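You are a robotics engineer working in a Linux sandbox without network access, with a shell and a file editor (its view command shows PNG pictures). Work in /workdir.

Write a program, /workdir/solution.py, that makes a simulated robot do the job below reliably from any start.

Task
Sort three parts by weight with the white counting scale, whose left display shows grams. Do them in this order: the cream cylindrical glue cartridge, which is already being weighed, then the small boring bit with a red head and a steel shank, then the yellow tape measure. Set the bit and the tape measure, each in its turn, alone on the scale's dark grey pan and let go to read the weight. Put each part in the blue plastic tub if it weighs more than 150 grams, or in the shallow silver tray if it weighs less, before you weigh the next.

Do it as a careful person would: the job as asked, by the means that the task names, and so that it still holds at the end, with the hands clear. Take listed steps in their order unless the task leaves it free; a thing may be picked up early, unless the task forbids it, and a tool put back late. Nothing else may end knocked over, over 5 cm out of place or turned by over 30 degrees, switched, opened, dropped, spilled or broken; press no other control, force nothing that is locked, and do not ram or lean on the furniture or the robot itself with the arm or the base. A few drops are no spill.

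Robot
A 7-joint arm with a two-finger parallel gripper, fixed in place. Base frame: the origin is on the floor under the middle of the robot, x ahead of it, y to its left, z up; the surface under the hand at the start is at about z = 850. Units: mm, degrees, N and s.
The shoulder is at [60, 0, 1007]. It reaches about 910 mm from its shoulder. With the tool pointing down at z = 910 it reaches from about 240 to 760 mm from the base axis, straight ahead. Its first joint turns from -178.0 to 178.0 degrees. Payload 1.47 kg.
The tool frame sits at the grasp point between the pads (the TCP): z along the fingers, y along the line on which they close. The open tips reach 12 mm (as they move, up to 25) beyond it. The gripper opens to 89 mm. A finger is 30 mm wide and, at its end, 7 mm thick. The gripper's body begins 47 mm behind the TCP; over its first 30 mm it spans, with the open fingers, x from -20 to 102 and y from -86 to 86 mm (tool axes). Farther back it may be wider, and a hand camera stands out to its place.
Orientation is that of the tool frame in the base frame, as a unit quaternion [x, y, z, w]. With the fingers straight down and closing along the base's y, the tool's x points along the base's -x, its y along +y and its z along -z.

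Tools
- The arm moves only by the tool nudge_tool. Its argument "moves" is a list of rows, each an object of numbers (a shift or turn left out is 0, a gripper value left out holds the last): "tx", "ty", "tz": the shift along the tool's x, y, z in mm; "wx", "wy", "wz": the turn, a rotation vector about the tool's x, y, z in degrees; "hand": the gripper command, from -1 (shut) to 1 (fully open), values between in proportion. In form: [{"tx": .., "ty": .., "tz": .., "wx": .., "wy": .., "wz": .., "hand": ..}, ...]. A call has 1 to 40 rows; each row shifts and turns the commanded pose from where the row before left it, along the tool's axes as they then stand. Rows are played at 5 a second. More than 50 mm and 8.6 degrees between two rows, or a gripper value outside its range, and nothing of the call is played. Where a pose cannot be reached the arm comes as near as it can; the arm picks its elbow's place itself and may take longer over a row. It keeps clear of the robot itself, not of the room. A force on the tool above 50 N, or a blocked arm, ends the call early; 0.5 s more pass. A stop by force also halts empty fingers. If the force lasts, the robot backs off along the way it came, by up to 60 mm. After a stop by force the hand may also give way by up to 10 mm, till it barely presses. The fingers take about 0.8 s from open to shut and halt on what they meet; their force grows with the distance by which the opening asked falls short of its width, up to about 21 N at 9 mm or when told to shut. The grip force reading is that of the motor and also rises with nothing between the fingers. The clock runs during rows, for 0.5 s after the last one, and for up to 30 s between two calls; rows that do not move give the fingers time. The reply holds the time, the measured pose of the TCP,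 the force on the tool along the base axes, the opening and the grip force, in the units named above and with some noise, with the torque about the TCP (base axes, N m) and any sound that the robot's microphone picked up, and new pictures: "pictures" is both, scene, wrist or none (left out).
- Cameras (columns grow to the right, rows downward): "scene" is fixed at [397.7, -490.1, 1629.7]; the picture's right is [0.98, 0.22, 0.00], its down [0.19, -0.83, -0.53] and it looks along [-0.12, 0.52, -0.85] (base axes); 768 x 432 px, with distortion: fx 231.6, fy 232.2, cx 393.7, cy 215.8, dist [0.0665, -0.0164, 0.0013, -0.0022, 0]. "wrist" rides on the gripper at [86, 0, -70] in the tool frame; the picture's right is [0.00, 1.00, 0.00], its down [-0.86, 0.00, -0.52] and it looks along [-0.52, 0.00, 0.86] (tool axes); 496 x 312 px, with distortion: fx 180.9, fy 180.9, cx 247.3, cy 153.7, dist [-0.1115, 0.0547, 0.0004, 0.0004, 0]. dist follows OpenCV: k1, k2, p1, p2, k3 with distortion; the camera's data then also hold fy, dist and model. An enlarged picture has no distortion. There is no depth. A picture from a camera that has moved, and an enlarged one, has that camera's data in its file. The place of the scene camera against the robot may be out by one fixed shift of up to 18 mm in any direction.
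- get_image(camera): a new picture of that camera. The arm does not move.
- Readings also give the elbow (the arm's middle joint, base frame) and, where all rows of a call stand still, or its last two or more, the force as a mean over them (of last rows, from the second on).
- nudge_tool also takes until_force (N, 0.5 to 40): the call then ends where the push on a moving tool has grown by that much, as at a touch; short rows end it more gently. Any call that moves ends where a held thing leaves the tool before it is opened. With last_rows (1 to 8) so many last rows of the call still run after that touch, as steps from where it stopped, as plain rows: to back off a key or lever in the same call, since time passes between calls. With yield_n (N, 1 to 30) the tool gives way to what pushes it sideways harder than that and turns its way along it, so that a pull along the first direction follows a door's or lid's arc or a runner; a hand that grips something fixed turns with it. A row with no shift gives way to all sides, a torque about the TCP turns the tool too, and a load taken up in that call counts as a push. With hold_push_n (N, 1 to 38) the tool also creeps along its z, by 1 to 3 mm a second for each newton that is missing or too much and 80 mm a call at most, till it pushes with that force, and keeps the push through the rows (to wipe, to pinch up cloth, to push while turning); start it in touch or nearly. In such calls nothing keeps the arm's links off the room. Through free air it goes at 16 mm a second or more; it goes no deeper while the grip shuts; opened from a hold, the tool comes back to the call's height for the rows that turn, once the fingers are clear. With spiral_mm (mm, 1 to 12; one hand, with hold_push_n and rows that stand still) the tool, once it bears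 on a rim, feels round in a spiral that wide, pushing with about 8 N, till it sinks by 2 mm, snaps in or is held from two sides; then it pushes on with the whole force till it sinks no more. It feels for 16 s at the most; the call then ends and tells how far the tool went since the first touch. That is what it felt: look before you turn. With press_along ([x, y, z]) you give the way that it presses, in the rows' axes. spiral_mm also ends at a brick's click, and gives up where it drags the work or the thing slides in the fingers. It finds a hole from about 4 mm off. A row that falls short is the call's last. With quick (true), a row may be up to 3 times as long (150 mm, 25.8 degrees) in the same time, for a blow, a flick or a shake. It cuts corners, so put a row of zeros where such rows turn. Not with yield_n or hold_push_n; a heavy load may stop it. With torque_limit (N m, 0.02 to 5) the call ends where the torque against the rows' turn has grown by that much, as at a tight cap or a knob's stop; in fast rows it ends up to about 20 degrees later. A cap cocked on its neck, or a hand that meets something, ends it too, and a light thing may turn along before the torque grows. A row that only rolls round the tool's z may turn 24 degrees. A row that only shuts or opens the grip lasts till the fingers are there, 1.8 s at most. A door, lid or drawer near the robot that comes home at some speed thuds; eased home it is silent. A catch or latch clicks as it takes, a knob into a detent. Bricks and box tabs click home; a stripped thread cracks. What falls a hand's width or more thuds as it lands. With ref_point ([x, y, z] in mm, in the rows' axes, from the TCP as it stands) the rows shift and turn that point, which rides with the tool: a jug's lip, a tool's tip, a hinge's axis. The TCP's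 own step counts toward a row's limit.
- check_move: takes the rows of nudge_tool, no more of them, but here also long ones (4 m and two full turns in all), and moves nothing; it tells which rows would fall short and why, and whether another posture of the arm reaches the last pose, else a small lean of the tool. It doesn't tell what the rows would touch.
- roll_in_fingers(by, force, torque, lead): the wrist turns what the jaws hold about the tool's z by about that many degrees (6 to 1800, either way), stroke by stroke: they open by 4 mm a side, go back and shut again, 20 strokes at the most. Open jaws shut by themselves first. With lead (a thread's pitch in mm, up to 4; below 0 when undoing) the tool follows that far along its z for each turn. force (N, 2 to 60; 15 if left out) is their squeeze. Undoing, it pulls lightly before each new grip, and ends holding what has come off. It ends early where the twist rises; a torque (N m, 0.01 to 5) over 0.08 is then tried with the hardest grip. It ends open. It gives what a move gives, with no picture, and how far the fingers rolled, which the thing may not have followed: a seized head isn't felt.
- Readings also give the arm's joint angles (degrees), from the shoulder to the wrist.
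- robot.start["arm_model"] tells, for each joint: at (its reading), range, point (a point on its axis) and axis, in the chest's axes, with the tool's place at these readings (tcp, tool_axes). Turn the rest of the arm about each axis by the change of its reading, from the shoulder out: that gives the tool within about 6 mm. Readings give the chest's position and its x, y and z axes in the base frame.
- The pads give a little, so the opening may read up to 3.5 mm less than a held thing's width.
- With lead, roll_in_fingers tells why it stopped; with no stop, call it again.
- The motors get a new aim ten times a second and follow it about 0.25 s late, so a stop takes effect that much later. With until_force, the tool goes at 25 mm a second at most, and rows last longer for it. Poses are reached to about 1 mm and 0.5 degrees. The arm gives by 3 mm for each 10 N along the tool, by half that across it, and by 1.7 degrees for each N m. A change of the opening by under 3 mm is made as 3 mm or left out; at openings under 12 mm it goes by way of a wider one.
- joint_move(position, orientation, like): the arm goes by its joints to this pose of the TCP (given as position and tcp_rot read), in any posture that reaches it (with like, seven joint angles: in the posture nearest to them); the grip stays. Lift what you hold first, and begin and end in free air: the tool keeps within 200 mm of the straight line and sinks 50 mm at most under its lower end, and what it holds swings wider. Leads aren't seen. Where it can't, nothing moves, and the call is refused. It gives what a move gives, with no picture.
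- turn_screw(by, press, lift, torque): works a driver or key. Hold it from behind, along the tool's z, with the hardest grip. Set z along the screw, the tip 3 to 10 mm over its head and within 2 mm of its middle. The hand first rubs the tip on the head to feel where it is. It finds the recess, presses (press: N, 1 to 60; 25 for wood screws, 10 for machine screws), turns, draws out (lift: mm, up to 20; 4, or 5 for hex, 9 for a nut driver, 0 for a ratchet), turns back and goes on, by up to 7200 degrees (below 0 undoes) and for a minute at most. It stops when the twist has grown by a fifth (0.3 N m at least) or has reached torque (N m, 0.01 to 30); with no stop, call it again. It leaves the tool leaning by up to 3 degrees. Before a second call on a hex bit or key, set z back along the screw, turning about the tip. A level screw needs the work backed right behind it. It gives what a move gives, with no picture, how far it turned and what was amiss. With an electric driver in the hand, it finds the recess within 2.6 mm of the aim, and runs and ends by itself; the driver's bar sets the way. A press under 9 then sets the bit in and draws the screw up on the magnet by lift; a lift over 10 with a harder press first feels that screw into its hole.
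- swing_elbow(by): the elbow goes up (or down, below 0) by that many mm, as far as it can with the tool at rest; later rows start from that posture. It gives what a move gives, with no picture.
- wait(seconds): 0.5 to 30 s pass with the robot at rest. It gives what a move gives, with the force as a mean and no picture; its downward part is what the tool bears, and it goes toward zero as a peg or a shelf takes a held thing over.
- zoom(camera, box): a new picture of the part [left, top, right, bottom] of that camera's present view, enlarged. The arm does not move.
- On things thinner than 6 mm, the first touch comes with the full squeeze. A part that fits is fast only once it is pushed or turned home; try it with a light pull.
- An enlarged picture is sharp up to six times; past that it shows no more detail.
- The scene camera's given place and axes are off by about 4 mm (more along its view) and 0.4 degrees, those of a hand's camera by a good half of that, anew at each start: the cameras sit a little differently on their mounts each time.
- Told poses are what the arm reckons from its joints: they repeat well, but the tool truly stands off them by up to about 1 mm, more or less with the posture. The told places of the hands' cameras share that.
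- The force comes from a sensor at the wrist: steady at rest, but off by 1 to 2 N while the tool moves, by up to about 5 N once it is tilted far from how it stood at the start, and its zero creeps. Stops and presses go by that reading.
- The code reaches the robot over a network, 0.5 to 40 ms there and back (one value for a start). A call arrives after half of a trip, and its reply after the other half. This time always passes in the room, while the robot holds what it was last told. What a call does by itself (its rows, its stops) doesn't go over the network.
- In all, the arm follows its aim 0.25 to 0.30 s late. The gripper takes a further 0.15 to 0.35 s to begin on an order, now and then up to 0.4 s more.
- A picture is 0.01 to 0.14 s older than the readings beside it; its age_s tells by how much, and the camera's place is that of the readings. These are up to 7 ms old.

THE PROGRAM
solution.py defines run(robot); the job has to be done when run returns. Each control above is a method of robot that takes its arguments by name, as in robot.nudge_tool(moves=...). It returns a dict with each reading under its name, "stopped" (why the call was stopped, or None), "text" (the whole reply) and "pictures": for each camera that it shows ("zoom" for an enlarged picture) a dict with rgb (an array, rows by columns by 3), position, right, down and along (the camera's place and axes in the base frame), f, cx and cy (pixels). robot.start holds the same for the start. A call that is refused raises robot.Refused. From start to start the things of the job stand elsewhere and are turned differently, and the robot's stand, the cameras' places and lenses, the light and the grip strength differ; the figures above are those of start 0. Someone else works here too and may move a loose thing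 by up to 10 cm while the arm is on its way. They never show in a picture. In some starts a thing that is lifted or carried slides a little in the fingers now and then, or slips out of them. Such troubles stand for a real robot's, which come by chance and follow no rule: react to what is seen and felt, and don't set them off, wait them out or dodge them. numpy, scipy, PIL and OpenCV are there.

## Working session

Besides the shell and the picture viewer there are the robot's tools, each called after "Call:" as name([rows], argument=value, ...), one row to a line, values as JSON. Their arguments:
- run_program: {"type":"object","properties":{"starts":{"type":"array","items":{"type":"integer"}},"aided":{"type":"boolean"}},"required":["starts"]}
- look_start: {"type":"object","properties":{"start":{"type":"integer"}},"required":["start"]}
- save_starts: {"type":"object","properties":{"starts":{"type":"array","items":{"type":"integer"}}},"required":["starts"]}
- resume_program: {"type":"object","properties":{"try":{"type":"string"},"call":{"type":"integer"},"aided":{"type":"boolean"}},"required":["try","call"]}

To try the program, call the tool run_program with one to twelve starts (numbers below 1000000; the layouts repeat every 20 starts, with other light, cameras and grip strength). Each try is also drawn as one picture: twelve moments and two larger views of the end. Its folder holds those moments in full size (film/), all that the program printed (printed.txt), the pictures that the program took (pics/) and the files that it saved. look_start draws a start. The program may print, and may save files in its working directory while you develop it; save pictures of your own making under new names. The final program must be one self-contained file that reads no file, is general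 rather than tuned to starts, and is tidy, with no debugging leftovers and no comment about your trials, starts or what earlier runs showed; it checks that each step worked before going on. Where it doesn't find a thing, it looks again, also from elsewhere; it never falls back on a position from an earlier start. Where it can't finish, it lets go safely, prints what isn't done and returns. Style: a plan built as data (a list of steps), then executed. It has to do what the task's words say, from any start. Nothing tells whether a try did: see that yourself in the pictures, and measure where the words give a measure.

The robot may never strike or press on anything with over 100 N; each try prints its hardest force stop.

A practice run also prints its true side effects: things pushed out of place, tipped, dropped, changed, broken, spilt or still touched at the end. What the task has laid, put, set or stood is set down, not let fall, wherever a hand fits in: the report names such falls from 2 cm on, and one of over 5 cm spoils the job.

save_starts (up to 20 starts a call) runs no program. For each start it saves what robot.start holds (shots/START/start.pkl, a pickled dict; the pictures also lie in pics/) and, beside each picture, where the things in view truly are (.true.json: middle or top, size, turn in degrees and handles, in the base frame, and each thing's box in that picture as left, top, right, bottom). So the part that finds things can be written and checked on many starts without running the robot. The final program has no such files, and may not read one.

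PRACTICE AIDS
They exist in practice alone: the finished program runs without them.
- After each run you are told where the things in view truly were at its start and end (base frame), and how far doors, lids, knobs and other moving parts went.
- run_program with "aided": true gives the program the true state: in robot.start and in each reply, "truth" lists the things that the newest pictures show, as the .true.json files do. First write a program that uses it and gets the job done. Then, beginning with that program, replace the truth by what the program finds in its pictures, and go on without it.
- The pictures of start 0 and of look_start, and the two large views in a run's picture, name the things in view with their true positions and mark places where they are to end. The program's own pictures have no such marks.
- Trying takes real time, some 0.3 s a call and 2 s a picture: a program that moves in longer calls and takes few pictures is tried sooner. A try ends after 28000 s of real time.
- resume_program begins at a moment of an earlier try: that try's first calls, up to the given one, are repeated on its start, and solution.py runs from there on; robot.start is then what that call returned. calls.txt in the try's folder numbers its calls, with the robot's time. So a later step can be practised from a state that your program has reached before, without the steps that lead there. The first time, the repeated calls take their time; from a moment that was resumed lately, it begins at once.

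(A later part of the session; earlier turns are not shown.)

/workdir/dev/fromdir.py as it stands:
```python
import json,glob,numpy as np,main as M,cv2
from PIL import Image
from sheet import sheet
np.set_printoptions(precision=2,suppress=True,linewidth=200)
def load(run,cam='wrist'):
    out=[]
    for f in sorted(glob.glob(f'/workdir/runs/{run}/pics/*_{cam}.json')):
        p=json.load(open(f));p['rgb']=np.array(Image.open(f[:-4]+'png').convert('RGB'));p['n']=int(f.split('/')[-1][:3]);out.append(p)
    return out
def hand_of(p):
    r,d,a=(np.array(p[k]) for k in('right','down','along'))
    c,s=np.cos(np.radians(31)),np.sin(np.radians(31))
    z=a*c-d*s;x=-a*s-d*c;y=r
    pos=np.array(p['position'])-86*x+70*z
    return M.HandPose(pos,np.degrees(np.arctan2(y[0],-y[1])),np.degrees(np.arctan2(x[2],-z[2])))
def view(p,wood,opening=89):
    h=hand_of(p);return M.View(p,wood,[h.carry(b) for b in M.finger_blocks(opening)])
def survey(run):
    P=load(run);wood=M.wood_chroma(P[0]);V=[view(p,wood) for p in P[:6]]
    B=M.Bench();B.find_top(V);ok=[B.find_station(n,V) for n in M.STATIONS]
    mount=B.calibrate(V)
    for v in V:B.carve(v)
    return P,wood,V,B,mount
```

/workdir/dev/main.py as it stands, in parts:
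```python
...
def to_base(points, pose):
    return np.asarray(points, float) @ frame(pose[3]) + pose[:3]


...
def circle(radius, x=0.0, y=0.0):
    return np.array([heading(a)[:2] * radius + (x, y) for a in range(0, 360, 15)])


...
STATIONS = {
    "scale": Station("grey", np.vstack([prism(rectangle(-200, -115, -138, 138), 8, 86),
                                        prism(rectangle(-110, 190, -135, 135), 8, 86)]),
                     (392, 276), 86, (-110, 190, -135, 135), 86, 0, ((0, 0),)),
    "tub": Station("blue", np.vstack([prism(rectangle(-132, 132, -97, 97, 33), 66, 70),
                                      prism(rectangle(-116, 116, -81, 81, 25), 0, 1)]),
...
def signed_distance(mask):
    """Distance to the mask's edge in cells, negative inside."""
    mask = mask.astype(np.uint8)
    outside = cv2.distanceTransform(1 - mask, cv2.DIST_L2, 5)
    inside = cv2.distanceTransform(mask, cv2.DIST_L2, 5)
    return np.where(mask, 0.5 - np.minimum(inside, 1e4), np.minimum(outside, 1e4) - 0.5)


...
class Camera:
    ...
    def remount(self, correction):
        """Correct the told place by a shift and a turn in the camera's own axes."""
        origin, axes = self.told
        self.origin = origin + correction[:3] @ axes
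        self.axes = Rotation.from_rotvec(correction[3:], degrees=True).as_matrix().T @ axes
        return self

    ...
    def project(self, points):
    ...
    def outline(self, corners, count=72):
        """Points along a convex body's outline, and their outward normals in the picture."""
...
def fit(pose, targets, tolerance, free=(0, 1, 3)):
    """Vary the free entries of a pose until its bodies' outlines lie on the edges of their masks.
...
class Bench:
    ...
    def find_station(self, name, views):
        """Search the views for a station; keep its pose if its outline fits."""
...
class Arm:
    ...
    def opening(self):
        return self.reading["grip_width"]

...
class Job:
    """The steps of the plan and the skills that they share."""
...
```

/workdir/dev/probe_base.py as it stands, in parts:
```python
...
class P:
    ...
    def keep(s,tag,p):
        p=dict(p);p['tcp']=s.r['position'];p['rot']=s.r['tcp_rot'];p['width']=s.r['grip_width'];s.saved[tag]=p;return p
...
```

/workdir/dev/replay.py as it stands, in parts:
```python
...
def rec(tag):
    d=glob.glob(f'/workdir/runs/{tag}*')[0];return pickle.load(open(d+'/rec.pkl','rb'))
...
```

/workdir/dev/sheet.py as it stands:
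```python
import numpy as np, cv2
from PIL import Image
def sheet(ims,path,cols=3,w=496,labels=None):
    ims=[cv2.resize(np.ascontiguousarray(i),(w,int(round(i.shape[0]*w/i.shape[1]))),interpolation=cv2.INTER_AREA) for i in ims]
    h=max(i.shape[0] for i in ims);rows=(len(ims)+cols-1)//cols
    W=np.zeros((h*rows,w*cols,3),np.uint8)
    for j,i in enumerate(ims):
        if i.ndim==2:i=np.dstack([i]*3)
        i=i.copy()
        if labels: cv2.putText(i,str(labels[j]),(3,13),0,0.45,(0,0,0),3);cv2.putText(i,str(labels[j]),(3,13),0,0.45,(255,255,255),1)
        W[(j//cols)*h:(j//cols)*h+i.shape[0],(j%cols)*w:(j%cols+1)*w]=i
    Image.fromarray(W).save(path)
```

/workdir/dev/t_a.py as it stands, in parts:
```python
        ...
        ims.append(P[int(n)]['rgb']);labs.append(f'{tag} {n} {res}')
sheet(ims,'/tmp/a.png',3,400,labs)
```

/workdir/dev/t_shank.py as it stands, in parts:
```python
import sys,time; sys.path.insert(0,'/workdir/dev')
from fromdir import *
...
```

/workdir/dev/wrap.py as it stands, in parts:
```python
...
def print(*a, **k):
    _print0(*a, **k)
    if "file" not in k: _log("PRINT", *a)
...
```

```bash
cd /workdir; L=runs/042_start5013/log.txt; n=$(grep -n "DROP tape" $L | cut -d: -f1); sed -n "$((n-6)),$((n+95))p" $L | grep -v get_image | cut -c1-170
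```

```text
   #141 nudge_tool rows=5 uf=None t=275.8 p=[345.1 269.  928.9] w=88.4 F=[-0.1 -0.3 -0.3] j=[31, -16, 8, 142, 15, 50, -69]  
   #142 nudge_tool rows=11 uf=5 t=278.5 p=[345.1 268.6 874.5] w=88.4 F=[-0.3 -0.1 -0.2] j=[31, -10, 8, 146, 16, 40, -71]  
   #143 nudge_tool rows=1 uf=None t=280.4 p=[345.2 268.6 874.7] w=65.6 F=[-0.7 -0.4  1.4] j=[31, -10, 8, 146, 16, 40, -71]  
   #144 nudge_tool rows=7 uf=None t=282.4 p=[344.1 268.9 927.9] w=65.6 F=[-0.4 -0.2 -2.1] j=[31, -16, 8, 142, 14, 50, -68]  
> place scale
< placement c0.0 p10 tw0 [421.6 561.8 960.5] hover1005
DROP tape measure [ 360.8  332.  1005.3]
   #145 nudge_tool rows=7 uf=None t=284.7 p=[ 360.4  332.5 1005.4] w=65.6 F=[-0.5  0.4 -1.9] j=[31, -11, 13, 124, 11, 60, -51]  
   #146 nudge_tool rows=1 uf=None t=285.8 p=[ 360.4  332.5 1005.6] w=75.1 F=[-0.5 -0.2 -0.7] j=[31, -11, 13, 124, 11, 60, -51]  
   #147 nudge_tool rows=1 uf=None t=287.4 p=[ 360.4  332.5 1005.5] w=0.0 F=[-0.5 -0.2 -0.2] j=[31, -11, 13, 124, 11, 60, -51]  
PRINT the tape measure fell out of the fingers
PRINT trying again: forced drop
> recover 
   #148 nudge_tool rows=1 uf=None t=288.5 p=[ 360.4  332.5 1005.5] w=18.0 F=[-0.5 -0.2 -0.2] j=[31, -11, 13, 124, 11, 60, -51]  
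   #149 nudge_tool rows=5 uf=None t=290.1 p=[ 360.4  332.5 1005.5] w=18.0 F=[-0.5 -0.2 -0.2] j=[31, -11, 13, 124, 11, 60, -51]  
   #150 nudge_tool rows=1 uf=None t=291.6 p=[ 360.4  332.5 1005.5] w=88.7 F=[-0.5 -0.2 -0.2] j=[31, -11, 13, 124, 11, 60, -51]  
   #151 wait rows=0 uf=None t=293.6 p=[ 360.4  332.5 1005.5] w=88.7 F=[-0.5 -0.1 -0.2] j=[31, -11, 13, 124, 11, 60, -51]  
> locate tape measure
   #152 nudge_tool rows=10 uf=None t=296.2 p=[318.7 285.5 977.3] w=88.7 F=[-0.6  0.2 -0.2] j=[27, -36, 21, 154, 21, 36, -16]  
< seen v1 tape None
   #154 nudge_tool rows=5 uf=None t=298.0 p=[318.4 286.3 976.4] w=88.7 F=[-0.3  0.1 -0.3] j=[27, -36, 20, 155, 22, 36, -16]  
< seen v2 tape s0 [ 93.8 403.5 865.9  45.8] m0.42
   #156 nudge_tool rows=13 uf=None t=301.6 p=[389.8 240.4 949.6] w=88.7 F=[-0.3 -0.7 -0.4] j=[56, -12, -40, 138, 44, 60, -117]  
< seen v3 tape s0 [ 97.4 400.6 868.5  52.6] m0.33
   #158 nudge_tool rows=21 uf=None t=308.7 p=[266.  353.  980.5] w=88.7 F=[-0.1  0.1 -0.2] j=[19, -24, 57, 137, -30, 57, 103]  
< seen v4 tape s0 [ 97.4 400.6 868.5  52.6] m0.33
> search tape measure
< seen v1 tape None
< seen v1 tape None
   #162 swing_elbow rows=0 uf=None t=310.8 p=[266.5 352.8 980.5] w=88.7 F=[-0.1  0.3  0. ] j=[50, -14, 30, 136, -43, 64, 113]  
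   #163 nudge_tool rows=17 uf=None t=314.8 p=[ 524.2  -12.8 1191.4] w=88.7 F=[-0.2  0.1 -0.3] j=[50, -36, -36, 119, -34, 59, 25]  
< seen v1 tape None
   #165 swing_elbow rows=0 uf=None t=316.0 p=[ 524.2  -12.7 1191. ] w=88.7 F=[-0.3  0.5 -0.3] j=[32, -30, -24, 120, -21, 54, 16]  
   #166 nudge_tool rows=9 uf=None t=318.4 p=[ 490.1  176.1 1189.8] w=88.7 F=[-0.1  0.3 -0.2] j=[43, -28, -16, 120, -13, 53, 9]  
< seen v1 tape None
   #168 nudge_tool rows=9 uf=None t=320.8 p=[ 381.9  335.5 1190.4] w=88.7 F=[-0.6 -0.2 -0.4] j=[56, -27, -8, 120, -6, 52, 4]  
< seen v1 tape None
   #170 nudge_tool rows=9 uf=None t=323.3 p=[ 217.2  436.7 1188.8] w=88.7 F=[-0.4 -0.2 -0.2] j=[67, -27, 2, 121, 1, 51, -1]  
< seen v1 tape None
   #172 nudge_tool rows=9 uf=None t=325.8 p=[  27.1  464.1 1190.4] w=88.7 F=[-0.6 -0.2 -0.2] j=[80, -27, 10, 120, 8, 52, -6]  
< seen v1 tape None
   #174 nudge_tool rows=14 uf=None t=329.3 p=[ 382.3  498.8 1129.1] w=88.7 F=[-0.4  0.1 -0.2] j=[61, 4, -4, 95, 0, 57, 0]  
< seen v1 tape None
   #176 nudge_tool rows=7 uf=None t=331.4 p=[ 332.   423.1 1087.1] w=88.7 F=[-0.5 -0.3 -0.2] j=[62, -23, -5, 140, -6, 17, 5]  
< seen v1 tape None
   #178 nudge_tool rows=13 uf=None t=334.7 p=[ 497.9  416.  1086.3] w=88.7 F=[-0.7 -0.5 -0.2] j=[67, 32, -59, 78, 70, 99, -106]  
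< seen v1 tape None
   #180 swing_elbow rows=0 uf=None t=336.0 p=[ 497.8  416.  1086.5] w=88.7 F=[-1.  -0.9  0. ] j=[56, 26, -39, 79, 60, 91, -104]  
   #181 nudge_tool rows=21 uf=None t=340.7 p=[ 256.5  571.2 1085.8] w=88.7 F=[-0.2  0.1 -0.1] j=[81, 21, 8, 80, -48, 83, 99]  
< seen v1 tape None
   #183 nudge_tool rows=17 uf=None t=344.8 p=[ 563.7  161.5 1127.8] w=88.7 F=[-0.3 -0.  -0. ] j=[62, -12, -40, 109, -11, 56, 8]  
< seen v1 tape None
   #185 nudge_tool rows=7 uf=None t=346.8 p=[ 477.6  133.8 1086.7] w=88.7 F=[-0.6 -0.1 -0.2] j=[46, -41, -26, 148, -39, 28, 28]  
< seen v1 tape None
   #187 swing_elbow rows=0 uf=None t=347.9 p=[ 477.8  133.9 1086.7] w=88.7 F=[-0.4  0.  -0.1] j=[39, -39, -21, 149, -31, 25, 22]  
   #188 nudge_tool rows=12 uf=None t=350.8 p=[ 600.2   22.8 1086.3] w=88.7 F=[-0.4 -0.4 -0.3] j=[100, -57, -81, 98, -17, 69, -63]  
< seen v1 tape None
   #190 swing_elbow rows=0 uf=None t=352.5 p=[ 600.5   22.7 1086.4] w=88.7 F=[-0.3 -0.3 -0.2] j=[110, -18, -116, 97, 31, 73, -95]  
   #191 nudge_tool rows=21 uf=None t=357.7 p=[ 512.2  296.4 1086.5] w=88.7 F=[ 0.   0.1 -0.2] j=[6, 15, 53, 94, -56, 90, 108]  
< seen v1 tape None
   #193 nudge_tool rows=14 uf=None t=361.1 p=[ 778.1   -0.1 1128.1] w=88.7 F=[-0.2 -0.4 -0.2] j=[-20, 39, 41, 50, -29, 73, 11]  
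< seen v1 tape None
   #195 nudge_tool rows=7 uf=None t=363.2 p=[ 687.1    1.4 1085.7] w=88.7 F=[-0.5  0.2 -0.3] j=[-52, 2, 52, 117, -5, 17, 3]  
< seen v1 tape None
   #197 nudge_tool rows=13 uf=None t=366.4 p=[ 735.1 -203.9 1016.4] w=88.7 F=[-0.6 -0.3 -0.4] j=[-61, 66, 65, 55, 9, 72, -88]  
< seen v1 tape None
   #199 swing_elbow rows=0 uf=None t=367.9 p=[ 734.9 -204.  1016.4] w=88.7 F=[-0.5 -0.1 -0.6] j=[-48, 54, 28, 53, 44, 80, -100]  
   #200 nudge_tool rows=25 uf=None t=373.9 p=[ 734.   206.6 1015.2] w=88.7 F=[ 0.1  0.4 -0.3] j=[39, 53, -7, 52, -59, 86, 104]  
< seen v1 tape None
> search tape measure
< seen v1 tape None
< seen v1 tape None
   #204 nudge_tool rows=13 uf=None t=377.4 p=[ 523.7  -13.6 1189.2] w=88.7 F=[-0.3  0.  -0.1] j=[33, -31, -25, 120, -22, 54, 16]  
< seen v1 tape None
   #206 swing_elbow rows=0 uf=None t=378.4 p=[ 524.2  -13.8 1189.7] w=88.7 F=[-0.4  0.4 -0.3] j=[24, -29, -19, 120, -16, 53, 12]  
   #207 nudge_tool rows=9 uf=None t=380.8 p=[ 490.   176.6 1190.4] w=88.7 F=[-0.5  0.2 -0.3] j=[36, -27, -10, 120, -8, 52, 6]  
```

```bash
cd /workdir; L=runs/042_start5011/log.txt; grep -E "^(DROP|PRINT|< survey|< best_grip|< placement|< still|> pick|> inspect|> refind)|uf=[0-9]" $L | cut -c1-200; cat dev/replay.py | head -60
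```

```text
< survey mount [ 2.   1.5 -8.  -0.1  0.2  0. ] scale [598.1  99.6 850.    0.2] tub [ 620.5 -177.7  850.     0.1] tray [ 436.1 -452.   850.   132.5]glue s0 [647.6  65.1 936.    0. ] m0.93 bori s0 [304.
PRINT glue cartridge: 197 g, for the tub
< best_grip c0.0 h38d0/62 p0 tw0 yaw6 hover1041
> pick glue cartridge
   #31 nudge_tool rows=14 uf=5 t=55.9 p=[647.8  65.2 973.3] w=88.8 F=[0.2 0.2 0.1] j=[32, 27, -33, 84, 15, 73, -9]  
< placement c0.3 p0 tw-1 [ 670.5 -177.6  892. ] hover988
DROP glue cartridge [ 657.8  -43.6 1025.4]
PRINT the glue cartridge fell out of the fingers
PRINT trying again: forced drop
> inspect tub
< best_grip c7.8 h34d0/61 p10 tw99 yaw92 hover970
> pick glue cartridge
   #49 nudge_tool rows=18 uf=5 t=88.9 p=[653.6 -74.  883.7] w=88.4 F=[0.3 0.2 0.3] j=[14, 35, -32, 88, 30, 68, -119]  
< placement c1.2 p10 tw1 [ 563.5 -293.7  888. ] hover990
< still_there True
   #54 nudge_tool rows=40 uf=2.5 t=108.0 p=[ 564.  -292.5  888.9] w=61.6 F=[ 0.   0.  -1.8] j=[18, 32, -56, 106, 35, 50, -24] stopped in row 34: the force on the tool changed by as much as was asked; 
> inspect tub
< best_grip c0.0 h46d0/10 p0 tw0 yaw66 hover957
> pick boring bit
   #72 nudge_tool rows=13 uf=5 t=138.6 p=[304.  555.8 895.5] w=37.6 F=[ 0.  -0.2  0.2] j=[61, 30, 7, 88, -4, 62, 3]  
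< placement c0.0 p0 tw0 [598.1  99.6 982. ] hover1033
DROP boring bit [ 507.8  240.1 1033. ]
PRINT the boring bit fell out of the fingers
PRINT trying again: forced drop
< best_grip c25.0 h20d18/35s p10 tw53 yaw445 hover938
< best_grip c19.9 h18d0/35s p0 tw54 yaw445 hover973
> pick boring bit
   #92 nudge_tool rows=20 uf=5 t=179.2 p=[519.9 271.6 877.1] w=62.8 F=[-0.1 -0.2  0.1] j=[44, 18, -15, 110, 6, 53, -59]  
< placement c0.0 p0 tw0 [591.2  98.4 963.2] hover1015
   #96 nudge_tool rows=26 uf=2.5 t=192.5 p=[590.4  98.  963. ] w=35.6 F=[0.2 0.  0.4] j=[36, 15, -29, 101, 8, 66, -6] stopped in row 20: the force on the tool changed by as much as was asked; the comm
PRINT boring bit: 90 g, for the tray
< best_grip c0.2 h18d0/35 p0 tw-9 yaw362 hover1017
> pick boring bit
   #119 nudge_tool rows=11 uf=5 t=230.1 p=[595.3  99.5 962.3] w=62.4 F=[0.1 0.2 0.2] j=[27, 15, -19, 100, 5, 66, 5]  
< placement c0.3 p0 tw-15 [ 436.1 -452.   880.2] hover969
< still_there True
   #124 nudge_tool rows=38 uf=2.5 t=247.6 p=[ 437.2 -452.5  881.2] w=34.5 F=[-0.1  0.2  0.9] j=[-17, 34, -41, 94, 25, 62, 0] stopped in row 32: the force on the tool changed by as much as was asked; t
> inspect tray
< best_grip c0.1 h18d0/65 p0 tw-3 yaw331 hover929
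> pick tape measure
   #139 nudge_tool rows=12 uf=5 t=269.6 p=[ 344.  -143.3  873. ] w=88.8 F=[-0.4  0.2  0.3] j=[-8, -23, -19, 155, -10, 48, 10]  
< placement c0.0 p0 tw0 [598.1  99.6 958.2] hover1003
DROP tape measure [ 385.2 -103.   991.1]
PRINT the tape measure fell out of the fingers
PRINT trying again: forced drop
< best_grip c1.9 h18d0/65 p0 tw-95 yaw609 hover929
> pick tape measure
   #155 nudge_tool rows=12 uf=5 t=297.4 p=[365.8 -85.1 872.2] w=88.8 F=[-0.3  0.3  0.2] j=[-21, -22, 6, 155, 3, 47, 93]  
< placement c0.0 p0 tw0 [598.1  99.6 958.2] hover1003
   #159 nudge_tool rows=23 uf=2.5 t=312.5 p=[598.1  99.8 958.6] w=66.0 F=[-0.3  0.2 -1.4] j=[-1, 16, 13, 99, -4, 66, 2] stopped in row 17: the force on the tool changed by as much as was asked; the co
PRINT tape measure: 200 g, for the tub
< best_grip c1.2 h18d0/65 p10 tw1 yaw371 hover1015
> pick tape measure
   #179 nudge_tool rows=11 uf=5 t=341.6 p=[596.7 100.1 960.4] w=88.8 F=[-0.4  0.2 -0.1] j=[40, 9, -31, 111, 6, 51, -5]  
< placement c4.2 p10 tw-31 [ 659.2 -323.5  878.5] hover975
< still_there True
   #184 nudge_tool rows=40 uf=2.5 t=358.2 p=[ 659.3 -324.4  879. ] w=66.0 F=[-0.5  0.  -1.4] j=[1, 48, -42, 76, 29, 59, 17] stopped in row 33: the force on the tool changed by as much as was asked; th
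> inspect tub
> inspect tub
> inspect tray
> inspect tub
import pickle,glob,numpy as np,main as M,cv2
from sheet import *
np.set_printoptions(precision=1,suppress=True,linewidth=200)
class Stop(BaseException):pass
def rec(tag):
    d=glob.glob(f'/workdir/runs/{tag}*')[0];return pickle.load(open(d+'/rec.pkl','rb'))
class Fake:
    class Refused(Exception):pass
    def __init__(s,R,upto):s.R=R;s.start=R[0]['rep'];s.i=0;s.upto=upto
    def __getattr__(s,name):
        def call(**kw):
            s.i+=1
            if s.i>=len(s.R) or s.R[s.i]['n']>s.upto:raise Stop
            assert s.R[s.i]['name']==name,(s.i,name,s.R[s.i]['name'])
            return s.R[s.i]['rep']
        return call
def job(tag,upto):
    J=M.Job(Fake(rec(tag),upto))
    try:
        for a,p in M.PLAN:getattr(J,a)(*([p] if p else []))
    except Stop:pass
    return J
def hmap(B,without=None):
    h=B.heights(without);im=cv2.applyColorMap(np.clip((h-850)*1.15,0,255).astype(np.uint8),cv2.COLORMAP_TURBO)[...,::-1].copy();im[~B.top]//=3
    r,c=np.nonzero(B.top);return im[r.min():r.max(),c.min():c.max()].transpose(1,0,2)[::-1,::-1]
def pics(tag):
    return [(r['n'],k,p,r['rep']) for r in rec(tag) for k,p in (r['rep'].get('pictures') or {}).items()]
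```

```bash
cd /workdir; L=runs/042_start5013/log.txt; n=$(grep -n "fell short" $L | head -1 | cut -d: -f1); sed -n "$((n-14)),$((n+45))p" $L | grep -v get_image | cut -c1-170
```

```text
> approach tape measure scale
> locate tape measure
   #242 nudge_tool rows=24 uf=None t=441.4 p=[ 91.2 336.4 995. ] w=88.7 F=[-0.4 -0.1 -0.4] j=[102, -49, -16, 159, -19, 45, 14]  
< seen v1 tape None
   #244 nudge_tool rows=5 uf=None t=443.2 p=[ 91.9 338.3 996.4] w=88.7 F=[-0.5 -0.1 -0.6] j=[102, -49, -17, 159, -20, 45, 15]  
< seen v2 tape s1 [ -3.9 416.6 957.5  39.6] m0.54
   #246 swing_elbow rows=0 uf=None t=444.6 p=[ 91.9 338.1 996.1] w=88.7 F=[-0.7 -0.3 -0.2] j=[95, -48, -10, 159, -11, 44, 8]  
   #247 nudge_tool rows=13 uf=None t=447.7 p=[175.8 344.7 967.1] w=88.7 F=[-0.1 -0.5 -0.4] j=[125, -59, -69, 146, -13, 53, -72]  
< seen v3 tape s1 [-10.8 420.6 952.8 105.6] m0.49
   #249 swing_elbow rows=0 uf=None t=450.2 p=[175.6 345.  967. ] w=88.7 F=[-0.6 -0.2 -0.5] j=[80, -22, -31, 144, 38, 63, -113]  
   #250 nudge_tool rows=20 uf=None t=455.1 p=[ 53.7 354.9 967.5] w=88.7 F=[-0.4  0.  -0.5] j=[112, -43, -8, 165, -63, 43, 90]  
PRINT trying again: the arm fell short
> recover 
   #251 nudge_tool rows=1 uf=None t=455.8 p=[ 54.1 354.9 967.6] w=88.7 F=[-0.4  0.1 -0.6] j=[113, -43, -8, 165, -63, 43, 90]  
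   #252 nudge_tool rows=5 uf=None t=457.4 p=[ 54.1 354.9 967.6] w=88.7 F=[-0.4  0.  -0.6] j=[112, -43, -8, 165, -63, 43, 90]  
   #253 nudge_tool rows=1 uf=None t=458.1 p=[ 54.1 354.9 967.6] w=88.7 F=[-0.4  0.  -0.6] j=[112, -43, -8, 165, -63, 43, 90]  
   #254 wait rows=0 uf=None t=460.1 p=[ 54.1 354.9 967.6] w=88.7 F=[-0.3  0.  -0.6] j=[112, -43, -8, 165, -63, 43, 90]  
> locate tape measure
> straighten 
   #255 nudge_tool rows=11 uf=None t=462.9 p=[  53.5  464.8 1189.1] w=88.7 F=[-0.3 -0.1 -0.5] j=[122, -23, -16, 113, -34, 67, 56]  
   #256 joint_move rows=0 uf=None t=464.7 p=[  51.7  465.2 1190.4] w=88.7 F=[-0.7 -0.5 -0.4] j=[92, -27, -1, 120, -1, 52, 0]  
   #257 nudge_tool rows=10 uf=None t=467.3 p=[ 92.4 338.5 993.9] w=88.7 F=[-0.6 -0.3 -0.6] j=[87, -47, -3, 160, -3, 43, 2]  
< seen v1 tape None
   #259 nudge_tool rows=5 uf=None t=469.1 p=[ 90.8 337.8 995.5] w=88.7 F=[-0.4 -0.1 -0.2] j=[87, -48, -2, 160, -3, 43, 3]  
< seen v2 tape s1 [ -3.8 417.3 957.9  41.8] m0.56
> approach tape measure scale
> locate tape measure
   #261 nudge_tool rows=8 uf=None t=471.8 p=[   5.5  355.3 1099.6] w=88.7 F=[-0.6 -0.5 -0.5] j=[97, -43, 2, 140, 1, 58, -1]  
< seen v1 tape None
   #263 nudge_tool rows=6 uf=None t=473.6 p=[   8.5  337.7 1086.9] w=88.7 F=[-0.6 -0.2 -0.4] j=[97, -56, 1, 154, 2, 47, -2]  
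< seen v2 tape None
   #265 nudge_tool rows=13 uf=None t=476.9 p=[  86.4  381.7 1070.8] w=88.7 F=[-0.1 -0.5 -0.6] j=[137, -49, -57, 133, 4, 63, -74]  
< seen v3 tape None
   #267 swing_elbow rows=0 uf=None t=478.5 p=[  86.3  381.6 1071.1] w=88.7 F=[-0.3 -0.3 -0.6] j=[89, -23, -24, 130, 38, 76, -103]  
   #268 nudge_tool rows=21 uf=None t=482.4 p=[ -16.2  366.5 1071.1] w=88.7 F=[-0.7 -0.4 -0.6] j=[84, -55, 23, 159, 9, 30, 14]  
PRINT trying again: the arm fell short
> recover 
   #269 nudge_tool rows=1 uf=None t=483.1 p=[ -15.9  366.5 1071.3] w=88.7 F=[-0.3 -0.3 -0.5] j=[84, -55, 23, 159, 9, 30, 14]  
   #270 nudge_tool rows=5 uf=None t=484.7 p=[ -15.9  366.5 1071.3] w=88.7 F=[-0.3 -0.3 -0.5] j=[84, -55, 23, 159, 9, 30, 14]  
   #271 nudge_tool rows=1 uf=None t=485.4 p=[ -15.9  366.5 1071.3] w=88.7 F=[-0.4 -0.3 -0.5] j=[84, -55, 23, 159, 9, 30, 14]  
   #272 wait rows=0 uf=None t=487.4 p=[ -15.9  366.5 1071.3] w=88.7 F=[-0.4 -0.3 -0.5] j=[84, -55, 23, 159, 9, 30, 14]  
> locate tape measure
> straighten 
   #273 nudge_tool rows=8 uf=None t=489.9 p=[ -34.4  455.5 1189.5] w=88.7 F=[-0.7 -0.3 -0.5] j=[87, -27, 15, 119, -4, 54, 19]  
   #274 joint_move rows=0 uf=None t=491.1 p=[ -34.   455.1 1189.9] w=88.7 F=[-0.3 -0.4 -0.7] j=[98, -27, 3, 120, 2, 52, -1]  
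   #275 nudge_tool rows=8 uf=None t=493.3 p=[   5.7  355.2 1099.5] w=88.7 F=[-0.4 -0.3 -0.6] j=[98, -44, 1, 141, 1, 58, -2]  
< seen v1 tape None
   #277 nudge_tool rows=6 uf=None t=495.2 p=[   8.1  336.9 1086.8] w=88.7 F=[-0.6 -0.3 -0.5] j=[97, -56, 1, 154, 2, 47, -1]  
< seen v2 tape None
   #279 nudge_tool rows=13 uf=None t=498.4 p=[  86.7  382.3 1071.1] w=88.7 F=[-0.3 -0.4 -0.4] j=[137, -49, -57, 133, 4, 63, -74]  
```

```bash
cd /workdir; L=runs/042_start3818/log.txt; grep -E "^(DROP|PRINT|< survey|< best_grip|< placement|< still|> pick|> refind|< seen v[234])|uf=[0-9]" $L | cut -c1-130 | head -120
```

```text
< survey mount [-0.3  0.2 -1.7  0.1  0.2 -0.1] scale [649.3 103.3 850.    0.2] tub [ 672.5 -176.9  850.     0.1] tray [ 650.5 -543
PRINT glue cartridge: 197 g, for the tub
< best_grip c2.4 h38d0/62 p20 tw0 yaw16 hover1041
> pick glue cartridge
   #31 nudge_tool rows=14 uf=5 t=55.6 p=[738.9 192.2 973.3] w=88.7 F=[-0.3  0.9  0. ] j=[6, 33, 14, 78, -9, 50, 5]  
< placement c1.7 p20 tw14 [ 722.5 -176.8  892. ] hover988
DROP glue cartridge [ 726.5  -81.7 1025.4]
PRINT the glue cartridge fell out of the fingers
PRINT trying again: forced drop
< seen v2 glue s1 [745.7 -83.3 917.9  93.3] m0.38
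< seen v3 glue s1 [751.7 -71.5 887.9  -3.4] m0.29
< seen v4 glue None
< seen v2 glue s1 [765.8 -74.3 850.   -7.1] m0.67
< seen v3 glue s1 [764.3 -73.  863.   -7.5] m0.51
< seen v4 glue s1 [764.9 -72.7 860.7  -7.7] m0.52
< best_grip c23.1 h34d10/61 p40 tw77 yaw70 hover970
< best_grip c23.1 h34d10/61 p40 tw77 yaw70 hover970
< seen v2 glue s1 [765.6 -74.  850.   -7.6] m0.74
< seen v3 glue s1 [764.3 -73.2 862.   -8.4] m0.54
< seen v4 glue s1 [765.3 -73.4 858.1  -7.7] m0.55
> pick glue cartridge
   #80 nudge_tool rows=15 uf=5 t=153.3 p=[762.9 -79.7 899.6] w=88.7 F=[-0.5  1.1  0.2] j=[-43, 64, 53, 58, -6, 67, -82]  
< placement c6.5 p40 tw-30 [ 714.7 -273.4  895.7] hover1009
< still_there False
> refind tub 40
< placement c6.7 p40 tw-41 [ 710.  -277.4  895.7] hover1009
< still_there False
> refind tub 40
< placement c6.5 p40 tw-30 [ 714.7 -274.7  895.7] hover1009
< still_there False
> refind tub 40
PRINT the glue cartridge fell out of the fingers
PRINT trying again: stopped in row 24: the held thing left the tool; the commanded pose is now the measured one
< best_grip c96.5 h34d0/61 p10 tw26 yaw9 hover961
< best_grip c96.5 h34d0/61 p10 tw26 yaw9 hover961
> pick glue cartridge
   #126 nudge_tool rows=15 uf=5 t=252.1 p=[ 577.8 -153.4  932.9] w=88.7 F=[-0.1 -0.2  1. ] j=[-12, 9, -6, 114, 8, 48, -32] stopped
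PRINT trying again: the fingers met something on the way down
< seen v2 glue s1 [ 577.3 -153.4  854.     9.2] m0.74
< seen v3 glue s1 [ 577.  -153.3  854.     9.2] m0.73
< seen v4 glue s1 [ 577.1 -153.5  854.     9.2] m0.65
< best_grip c103.9 h34d10/61 p30 tw26 yaw9 hover963
> pick glue cartridge
   #149 nudge_tool rows=14 uf=5 t=291.6 p=[ 570.7 -156.8  926.1] w=88.4 F=[-0.8 -0.3  0.7] j=[134, -2, -153, 132, 35, 23, -58] sto
PRINT trying again: the fingers met something on the way down
< seen v2 glue s1 [ 578.3 -146.   854.     6.8] m0.74
< seen v3 glue s1 [ 577.9 -145.8  854.     7.3] m0.68
< seen v4 glue s1 [ 578.  -145.9  854.     7.3] m0.63
< best_grip c98.0 h34d0/61 p10 tw-1 yaw-17 hover961
> pick glue cartridge
   #174 nudge_tool rows=15 uf=5 t=337.3 p=[ 577.4 -144.9  887.4] w=88.4 F=[-0.3 -0.2 -0.3] j=[-85, 47, 83, 115, -58, 60, 39]  
< still_there False
PRINT trying again: the tub came along
   #180 nudge_tool rows=40 uf=2.5 t=353.2 p=[ 578.7 -146.2  907.2] w=62.8 F=[-0.4 -0.4 -0.7] j=[-66, 17, 54, 117, -21, 44, 16] sto
   #181 nudge_tool rows=28 uf=2.5 t=354.2 p=[ 578.6 -145.9  906.7] w=62.8 F=[0.3 0.7 0.7] j=[-66, 17, 54, 117, -20, 44, 15] stoppe
< best_grip c102.3 h34d10/61 p0 tw77 yaw421 hover961
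< seen v2 glue s1 [ 589.7 -151.5  854.   163.3] m0.81
> pick glue cartridge
   #202 nudge_tool rows=13 uf=5 t=389.7 p=[ 589.7 -151.2  923.3] w=88.7 F=[-0.3  0.5  0.2] j=[-42, 20, 30, 101, -12, 62, -69] stop
PRINT trying again: the fingers met something on the way down
< seen v2 glue s1 [ 589.9 -151.6  854.   -16.6] m0.70
< seen v3 glue s1 [ 589.8 -151.6  854.   163.4] m0.62
< seen v4 glue s1 [ 590.1 -151.7  854.   -16.2] m0.57
< best_grip c107.8 h34d10/61 p0 tw-90 yaw254 hover961
< seen v2 glue s1 [ 589.9 -151.4  854.   -16.7] m0.73
< seen v3 glue s1 [ 589.9 -151.5  854.   163.3] m0.64
< seen v4 glue s1 [ 590.1 -151.6  854.   -16.3] m0.59
> pick glue cartridge
   #237 nudge_tool rows=13 uf=5 t=455.1 p=[ 589.8 -151.7  923.7] w=88.7 F=[-0.9  0.4 -0.1] j=[34, 30, -60, 100, 29, 66, 71] stoppe
PRINT trying again: the fingers met something on the way down
< seen v2 glue s1 [ 589.8 -151.5  854.   163.2] m0.64
< seen v3 glue s1 [ 589.9 -151.7  854.   163.2] m0.53
< seen v4 glue s1 [ 590.2 -151.8  854.   163.5] m0.48
< best_grip c111.5 h34d10/61 p20 tw-103 yaw242 hover961
> pick glue cartridge
   #261 nudge_tool rows=13 uf=5 t=496.8 p=[ 592.5 -148.6  923.7] w=88.7 F=[-0.4  0.1 -0.9] j=[42, 41, -66, 94, 19, 70, 92] stopped
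PRINT trying again: the fingers met something on the way down
< seen v2 glue s1 [ 588.4 -150.5  854.   163.8] m0.52
< seen v3 glue s1 [ 590.4 -144.3  854.    76.5] m0.51
< seen v4 glue s0 [ 586.4 -150.4  854.     0. ] m0.43
< seen v2 glue s1 [ 589.  -150.9  854.   163.9] m0.50
< seen v3 glue s1 [ 591.5 -143.5  854.    76.2] m0.51
< seen v4 glue s1 [ 587.4 -150.1  863.9  -14.2] m0.51
< seen v2 glue s1 [ 588.8 -151.   854.   164. ] m0.51
< seen v3 glue s1 [ 590.7 -144.8  854.    76.4] m0.52
< seen v4 glue s1 [ 587.6 -150.5  862.6  162. ] m0.55
< best_grip c103.1 h34d0/61s p10 tw-2 yaw342 hover970
< seen v2 glue s1 [ 588.8 -150.8  854.   -16. ] m0.52
< seen v3 glue s1 [ 590.2 -145.   854.    76.6] m0.50
< seen v4 glue s1 [ 588.  -150.1  862.1  -14.6] m0.58
> pick glue cartridge
   #322 nudge_tool rows=15 uf=5 t=619.5 p=[ 594.9 -152.2  897. ] w=88.7 F=[-0.1  0.4 -0.6] j=[106, -30, -114, 112, -38, 50, 28]  
< still_there False
PRINT trying again: the tub came along
   #328 nudge_tool rows=40 uf=2.5 t=634.7 p=[ 595.3 -152.9  914.2] w=62.8 F=[-0.6 -0.5 -0.8] j=[114, -22, -124, 112, -27, 49, 21] 
   #329 nudge_tool rows=30 uf=2.5 t=635.7 p=[ 594.8 -153.8  914.6] w=62.8 F=[-0.4 -0.2 -1.2] j=[113, -22, -124, 112, -27, 49, 21] 
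< best_grip c99.3 h34d10/61sn p0 tw113 yaw456 hover961
> pick glue cartridge
   #347 nudge_tool rows=13 uf=5 t=676.8 p=[ 591.2 -160.2  905.5] w=73.3 F=[-1.5 -0.1  0.6] j=[-11, 19, -6, 103, 2, 58, -114] stopp
PRINT trying again: the fingers met something on the way down
< seen v2 glue s1 [ 592.5 -152.9  854.    -9.2] m0.73
< seen v3 glue s1 [ 592.5 -152.9  854.   170.8] m0.64
< seen v4 glue s1 [ 592.8 -152.9  854.    -8.4] m0.58
< best_grip c101.9 h34d10/61sn p30 tw111 yaw94 hover963
> pick glue cartridge
   #370 nudge_tool rows=15 uf=5 t=726.4 p=[ 591.5 -167.3  893.5] w=74.9 F=[-0.3  0.4  0.2] j=[129, -36, -149, 86, 8, 76, -119]  
< still_there True
< placement c3.5 p30 tw-59 [ 671.7 -245.4  893.2] hover989
< still_there True
   #377 nudge_tool rows=40 uf=2.5 t=747.9 p=[ 672.  -245.2  895.6] w=61.6 F=[ 0.3 -0.1 -2.9] j=[142, -37, -148, 87, -56, 61, 97] s
< best_grip c0.0 h46d0/10 p0 tw0 yaw54 hover957
< best_grip c1.2 h46d0/10 p10 tw0 yaw57 hover957
> pick boring bit
   #397 nudge_tool rows=13 uf=5 t=786.9 p=[442.5 582.5 895.5] w=37.6 F=[-0.5  0.3 -0.3] j=[36, 46, 32, 71, -26, 60, 13]  
< placement c0.0 p10 tw0 [649.3 103.3 982. ] hover1033
DROP boring bit [ 594.1  231.1 1033. ]
PRINT the boring bit fell out of the fingers
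PRINT trying again: forced drop
< best_grip c0.0 h46d0/10 p0 tw0 yaw24 hover1043
> pick boring bit
```

```bash
cd /workdir/dev; L=../runs/042_start3818/log.txt; sed -n "$(grep -n '#80 ' $L | cut -d: -f1),+50p" $L | cut -c1-140; cat > t_still.py <<'EOF'
import sys; sys.path.insert(0,'/workdir/dev')
from replay import *
from PIL import Image
ims=[]
f0=M.Job.still_there
def f(self,name,if_hidden):
    look0=self.look; keep=[]
    self.look=lambda:keep.append(look0()) or keep[-1]
    r=f0(self,name,if_hidden); self.look=look0
    v=keep[0]; st=M.STATIONS[name]; before=self.bench.stations[name]
    pose,match,shown=M.fit(before,[(v,M.signed_distance(v.colours[st.colour]),st.body,st.height-5)],2)
    print(r,before,pose,round(match,2),round(shown,2))
    im=v.rgb.copy(); im[~v.open]//=2
    for p,c in((before,(255,0,0)),(pose,(0,255,0))):
        for q in v.project(v.outline(M.to_base(st.body,p))[0]).round().astype(int): cv2.circle(im,tuple(map(int,q)),1,c,-1)
    ims.append(im); return r
M.Job.still_there=f
R=rec('042_start3818')
class F(Fake):
    def __getattr__(s,name):
        def call(**kw):
            s.i+=1
            while s.R[s.i]['name']!=name: s.i+=1
            if s.R[s.i]['n']>s.upto: raise Stop
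            return s.R[s.i]['rep']
        return call
# rebuild by hand: views at the failing calls
import fromdir
P,wood,V,B,mount=fromdir.survey('042_start3818')
for r in R:
    if r['name']=='get_image' and 36<r['n']<125:
        p=r['rep']['pictures'].get('wrist')
        if p is None: continue
        v=fromdir.view(p,wood,r['rep'].get('grip_width',62)).remount(mount)
        ok=B.find_station('tub',[v]); h=fromdir.hand_of(p)
        print(r['n'],h.position,round(h.yaw),round(h.pitch),ok,B.stations['tub'])
        if r['n']>80:
            im=v.rgb.copy(); st=M.STATIONS['tub']
            for q in v.project(v.outline(M.to_base(st.body,B.stations['tub']))[0]).round().astype(int): cv2.circle(im,tuple(map(int,q)),1,(255,0,0),-1)
            cv2.putText(im,str(r['n']),(4,24),0,0.8,(255,255,0),2); ims.append(im)
ims=ims[:9]
while len(ims)%3: ims.append(ims[0]*0)
Image.fromarray(np.vstack([np.hstack(ims[i:i+3]) for i in range(0,len(ims),3)])).save('/tmp/a.png')
EOF
python t_still.py
```

```text
   #80 nudge_tool rows=15 uf=5 t=153.3 p=[762.9 -79.7 899.6] w=88.7 F=[-0.5  1.1  0.2] j=[-43, 64, 53, 58, -6, 67, -82]  
   #81 nudge_tool rows=1 uf=None t=155.2 p=[763.2 -79.2 899.8] w=66.1 F=[-0.5  1.   0.4] j=[-43, 64, 53, 58, -6, 67, -82]  
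   #82 nudge_tool rows=7 uf=None t=157.2 p=[763.1 -79.2 970.2] w=66.1 F=[-0.7  1.2 -1.5] j=[-41, 60, 53, 50, -5, 75, -80]  
> place tub
< placement c6.5 p40 tw-30 [ 714.7 -273.4  895.7] hover1009
   #83 nudge_tool rows=31 uf=None t=164.4 p=[ 714.4 -273.5 1010. ] w=66.1 F=[-0.2  0.6 -2.5] j=[-12, 25, -8, 91, -33, 34, 57]  
> still_there tub
   #84 get_image
< still_there False
> refind tub 40
   #85 nudge_tool rows=10 uf=None t=167.1 p=[ 627.2 -231.4 1100. ] w=61.6 F=[-0.3  1.1 -2. ] j=[-25, 0, 3, 113, 0, 28, 1]  
   #86 get_image
   #87 nudge_tool rows=17 uf=None t=171.5 p=[ 608.2 -224.8 1100.6] w=61.6 F=[-0.7  1.3 -1.8] j=[-32, 11, -3, 92, 42, 70, -86]  
   #88 get_image
   #89 nudge_tool rows=29 uf=None t=178.4 p=[ 608.5 -224.9 1100.3] w=60.8 F=[ 0.2  0.3 -2.4] j=[-22, 11, 15, 92, -44, 71, 87]  
   #90 get_image
< placement c6.7 p40 tw-41 [ 710.  -277.4  895.7] hover1009
   #91 nudge_tool rows=11 uf=None t=182.0 p=[ 710.  -277.6 1008.8] w=60.8 F=[ 0.4  0.4 -2.7] j=[-29, 29, 17, 84, -51, 50, 76]  
> still_there tub
   #92 get_image
< still_there False
> refind tub 40
   #93 nudge_tool rows=14 uf=None t=185.6 p=[ 665.4 -207.9 1100.8] w=60.8 F=[-0.5  0.8 -2.2] j=[-52, 6, 35, 107, -6, 28, 4]  
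   #94 get_image
   #95 nudge_tool rows=17 uf=None t=189.9 p=[ 646.8 -201.4 1099.8] w=60.8 F=[-0.5  1.  -1.8] j=[-69, 22, 48, 86, 22, 64, -74]  
   #96 get_image
   #97 nudge_tool rows=29 uf=None t=196.8 p=[ 646.8 -201.3 1099.8] w=60.8 F=[ 0.3  0.6 -2.9] j=[-38, 20, 41, 84, -54, 78, 90]  
   #98 get_image
< placement c6.5 p40 tw-30 [ 714.7 -274.7  895.7] hover1009
   #99 nudge_tool rows=10 uf=None t=200.2 p=[ 714.6 -274.5 1008.9] w=59.6 F=[ 0.2  0.6 -2.6] j=[-49, 31, 41, 88, -61, 47, 70]  
> still_there tub
   #100 get_image
< still_there False
> refind tub 40
   #101 swing_elbow rows=0 uf=None t=201.4 p=[ 714.7 -274.4 1009. ] w=59.6 F=[ 0.3  0.6 -2.4] j=[-43, 29, 32, 88, -56, 44, 68]  
   #102 nudge_tool rows=11 uf=None t=204.2 p=[ 626.5 -233.9 1099.7] w=59.2 F=[-0.4  0.8 -2.1] j=[-73, -1, 50, 113, 2, 27, -2]  
   #103 get_image
   #104 nudge_tool rows=16 uf=None t=208.4 p=[ 607.9 -225.3 1100.1] w=54.7 F=[-0.4  1.1 -1.9] j=[-74, 14, 44, 93, 31, 64, -80]  
   #105 get_image
   #106 nudge_tool rows=28 uf=None t=213.9 p=[ 608.3 -225.1 1099.9] w=30.8 F=[ 0.7  0.6 -0.3] j=[-123, -31, 95, 99, -2, 53, 57] stopped in r
PRINT the glue cartridge fell out of the fingers
PRINT trying again: stopped in row 24: the held thing left the tool; the commanded pose is now the measured one
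> recover 
   #107 nudge_tool rows=1 uf=None t=215.5 p=[ 608.2 -225.2 1099.7] w=48.4 F=[ 0.4  0.5 -0.8] j=[-123, -31, 95, 99, -2, 54, 57]  
   #108 nudge_tool rows=5 uf=None t=217.1 p=[ 608.2 -225.2 1099.7] w=48.4 F=[ 0.4  0.5 -0.8] j=[-123, -31, 95, 99, -2, 54, 57]  
   #109 nudge_tool rows=1 uf=None t=218.5 p=[ 608.2 -225.2 1099.7] w=88.4 F=[ 0.4  0.5 -0.8] j=[-123, -31, 95, 99, -2, 54, 57]  
   #110 wait rows=0 uf=None t=220.6 p=[ 608.2 -225.2 1099.7] w=88.4 F=[ 0.4  0.5 -0.8] j=[-123, -31, 95, 99, -2, 54, 57]  
> inspect tub
   #111 swing_elbow rows=0 uf=None t=221.8 p=[ 608.1 -225.3 1100.2] w=88.4 F=[ 0.6  0.2 -1. ] j=[-131, -17, 112, 98, -23, 56, 70]  
   #112 nudge_tool rows=12 uf=None t=224.8 p=[ 597.6 -221.4 1149.1] w=88.4 F=[ 0.1  1.  -0.3] j=[-131, -4, 106, 95, 5, 59, -3]  
   #113 get_image
42 [ 602.27 -155.58 1148.9 ] -16 25 True [ 664.08 -247.2   850.    168.7 ]
44 [ 674.91 -148.14  992.96] -14 25 True [ 662.38 -248.4   850.    168.68]
46 [ 656.56 -145.03  980.59] -14 35 True [ 661.77 -248.3   850.    168.81]
48 [ 669.15 -234.51  963.57] 46 45 False [ 661.77 -248.3   850.    168.81]
50 [709.14 -70.41 977.61] -74 45 True [ 661.87 -248.8   850.    168.41]
51 [709.05 -70.5  977.71] -74 45 True [ 661.78 -248.75  850.    168.37]
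53 [703.86 -68.48 990.15] -6 25 False [ 661.78 -248.75  850.    168.37]
55 [703.5  -67.53 989.05] -6 25 False [ 661.78 -248.75  850.    168.37]
57 [683.66 -64.69 978.86] -6 35 False [ 661.78 -248.75  850.    168.37]
59 [ 709.17 -152.47  962.91] 54 45 False [ 661.78 -248.75  850.    168.37]
61 [725.69  16.24 979.17] -66 45 False [ 661.78 -248.75  850.    168.37]
63 [ 639.96 -262.86 1071.57] -25 25 True [ 662.93 -247.48  850.    -11.16]
65 [ 681.05  142.56 1071.17] 13 25 False [ 662.93 -247.48  850.    -11.16]
67 [763.75 -78.36 968.69] 71 40 False [ 662.93 -247.48  850.    -11.16]
69 [ 702.25  -64.87 1001.07] -6 25 False [ 662.93 -247.48  850.    -11.16]
71 [683.48 -62.94 987.99] -6 35 False [ 662.93 -247.48  850.    -11.16]
73 [ 708.9  -150.14  972.79] 54 45 False [ 662.93 -247.48  850.    -11.16]
75 [725.91  17.24 978.19] -66 45 False [ 662.93 -247.48  850.    -11.16]
84 [ 714.77 -271.76 1008.86] -52 40 False [ 662.93 -247.48  850.    -11.16]
86 [ 627.08 -230.22 1099.18] -23 40 False [ 662.93 -247.48  850.    -11.16]
88 [ 608.3  -224.13 1099.71] 38 40 False [ 662.93 -247.48  850.    -11.16]
90 [ 608.96 -223.1  1099.42] -82 40 False [ 662.93 -247.48  850.    -11.16]
92 [ 710.15 -276.09 1007.99] -64 40 False [ 662.93 -247.48  850.    -11.16]
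94 [ 665.21 -206.53 1099.81] -19 40 False [ 662.93 -247.48  850.    -11.16]
96 [ 646.6  -200.93 1098.79] 41 40 False [ 662.93 -247.48  850.    -11.16]
98 [ 646.85 -199.62 1098.92] -79 40 True [ 663.85 -247.87  850.    168.57]
100 [ 714.28 -273.24 1008.03] -52 40 False [ 663.85 -247.87  850.    168.57]
103 [ 626.38 -232.65 1098.75] -22 40 False [ 663.85 -247.87  850.    168.57]
105 [ 607.53 -224.89 1099.44] 37 40 False [ 663.85 -247.87  850.    168.57]
113 [ 597.26 -220.23 1148.39] -22 25 True [ 648.13 -221.21  850.    166.18]
115 [ 534.23 -171.88  994.47] -20 24 False [ 648.13 -221.21  850.    166.18]
119 [ 423.34 -313.71 1063.48] -41 25 True [ 647.68 -218.11  850.    165.29]
121 [ 534.38   67.02 1064.11] 8 25 False [ 647.68 -218.11  850.    165.29]
123 [ 577.53 -151.93  959.98] 10 10 False [ 647.68 -218.11  850.    165.29]
```

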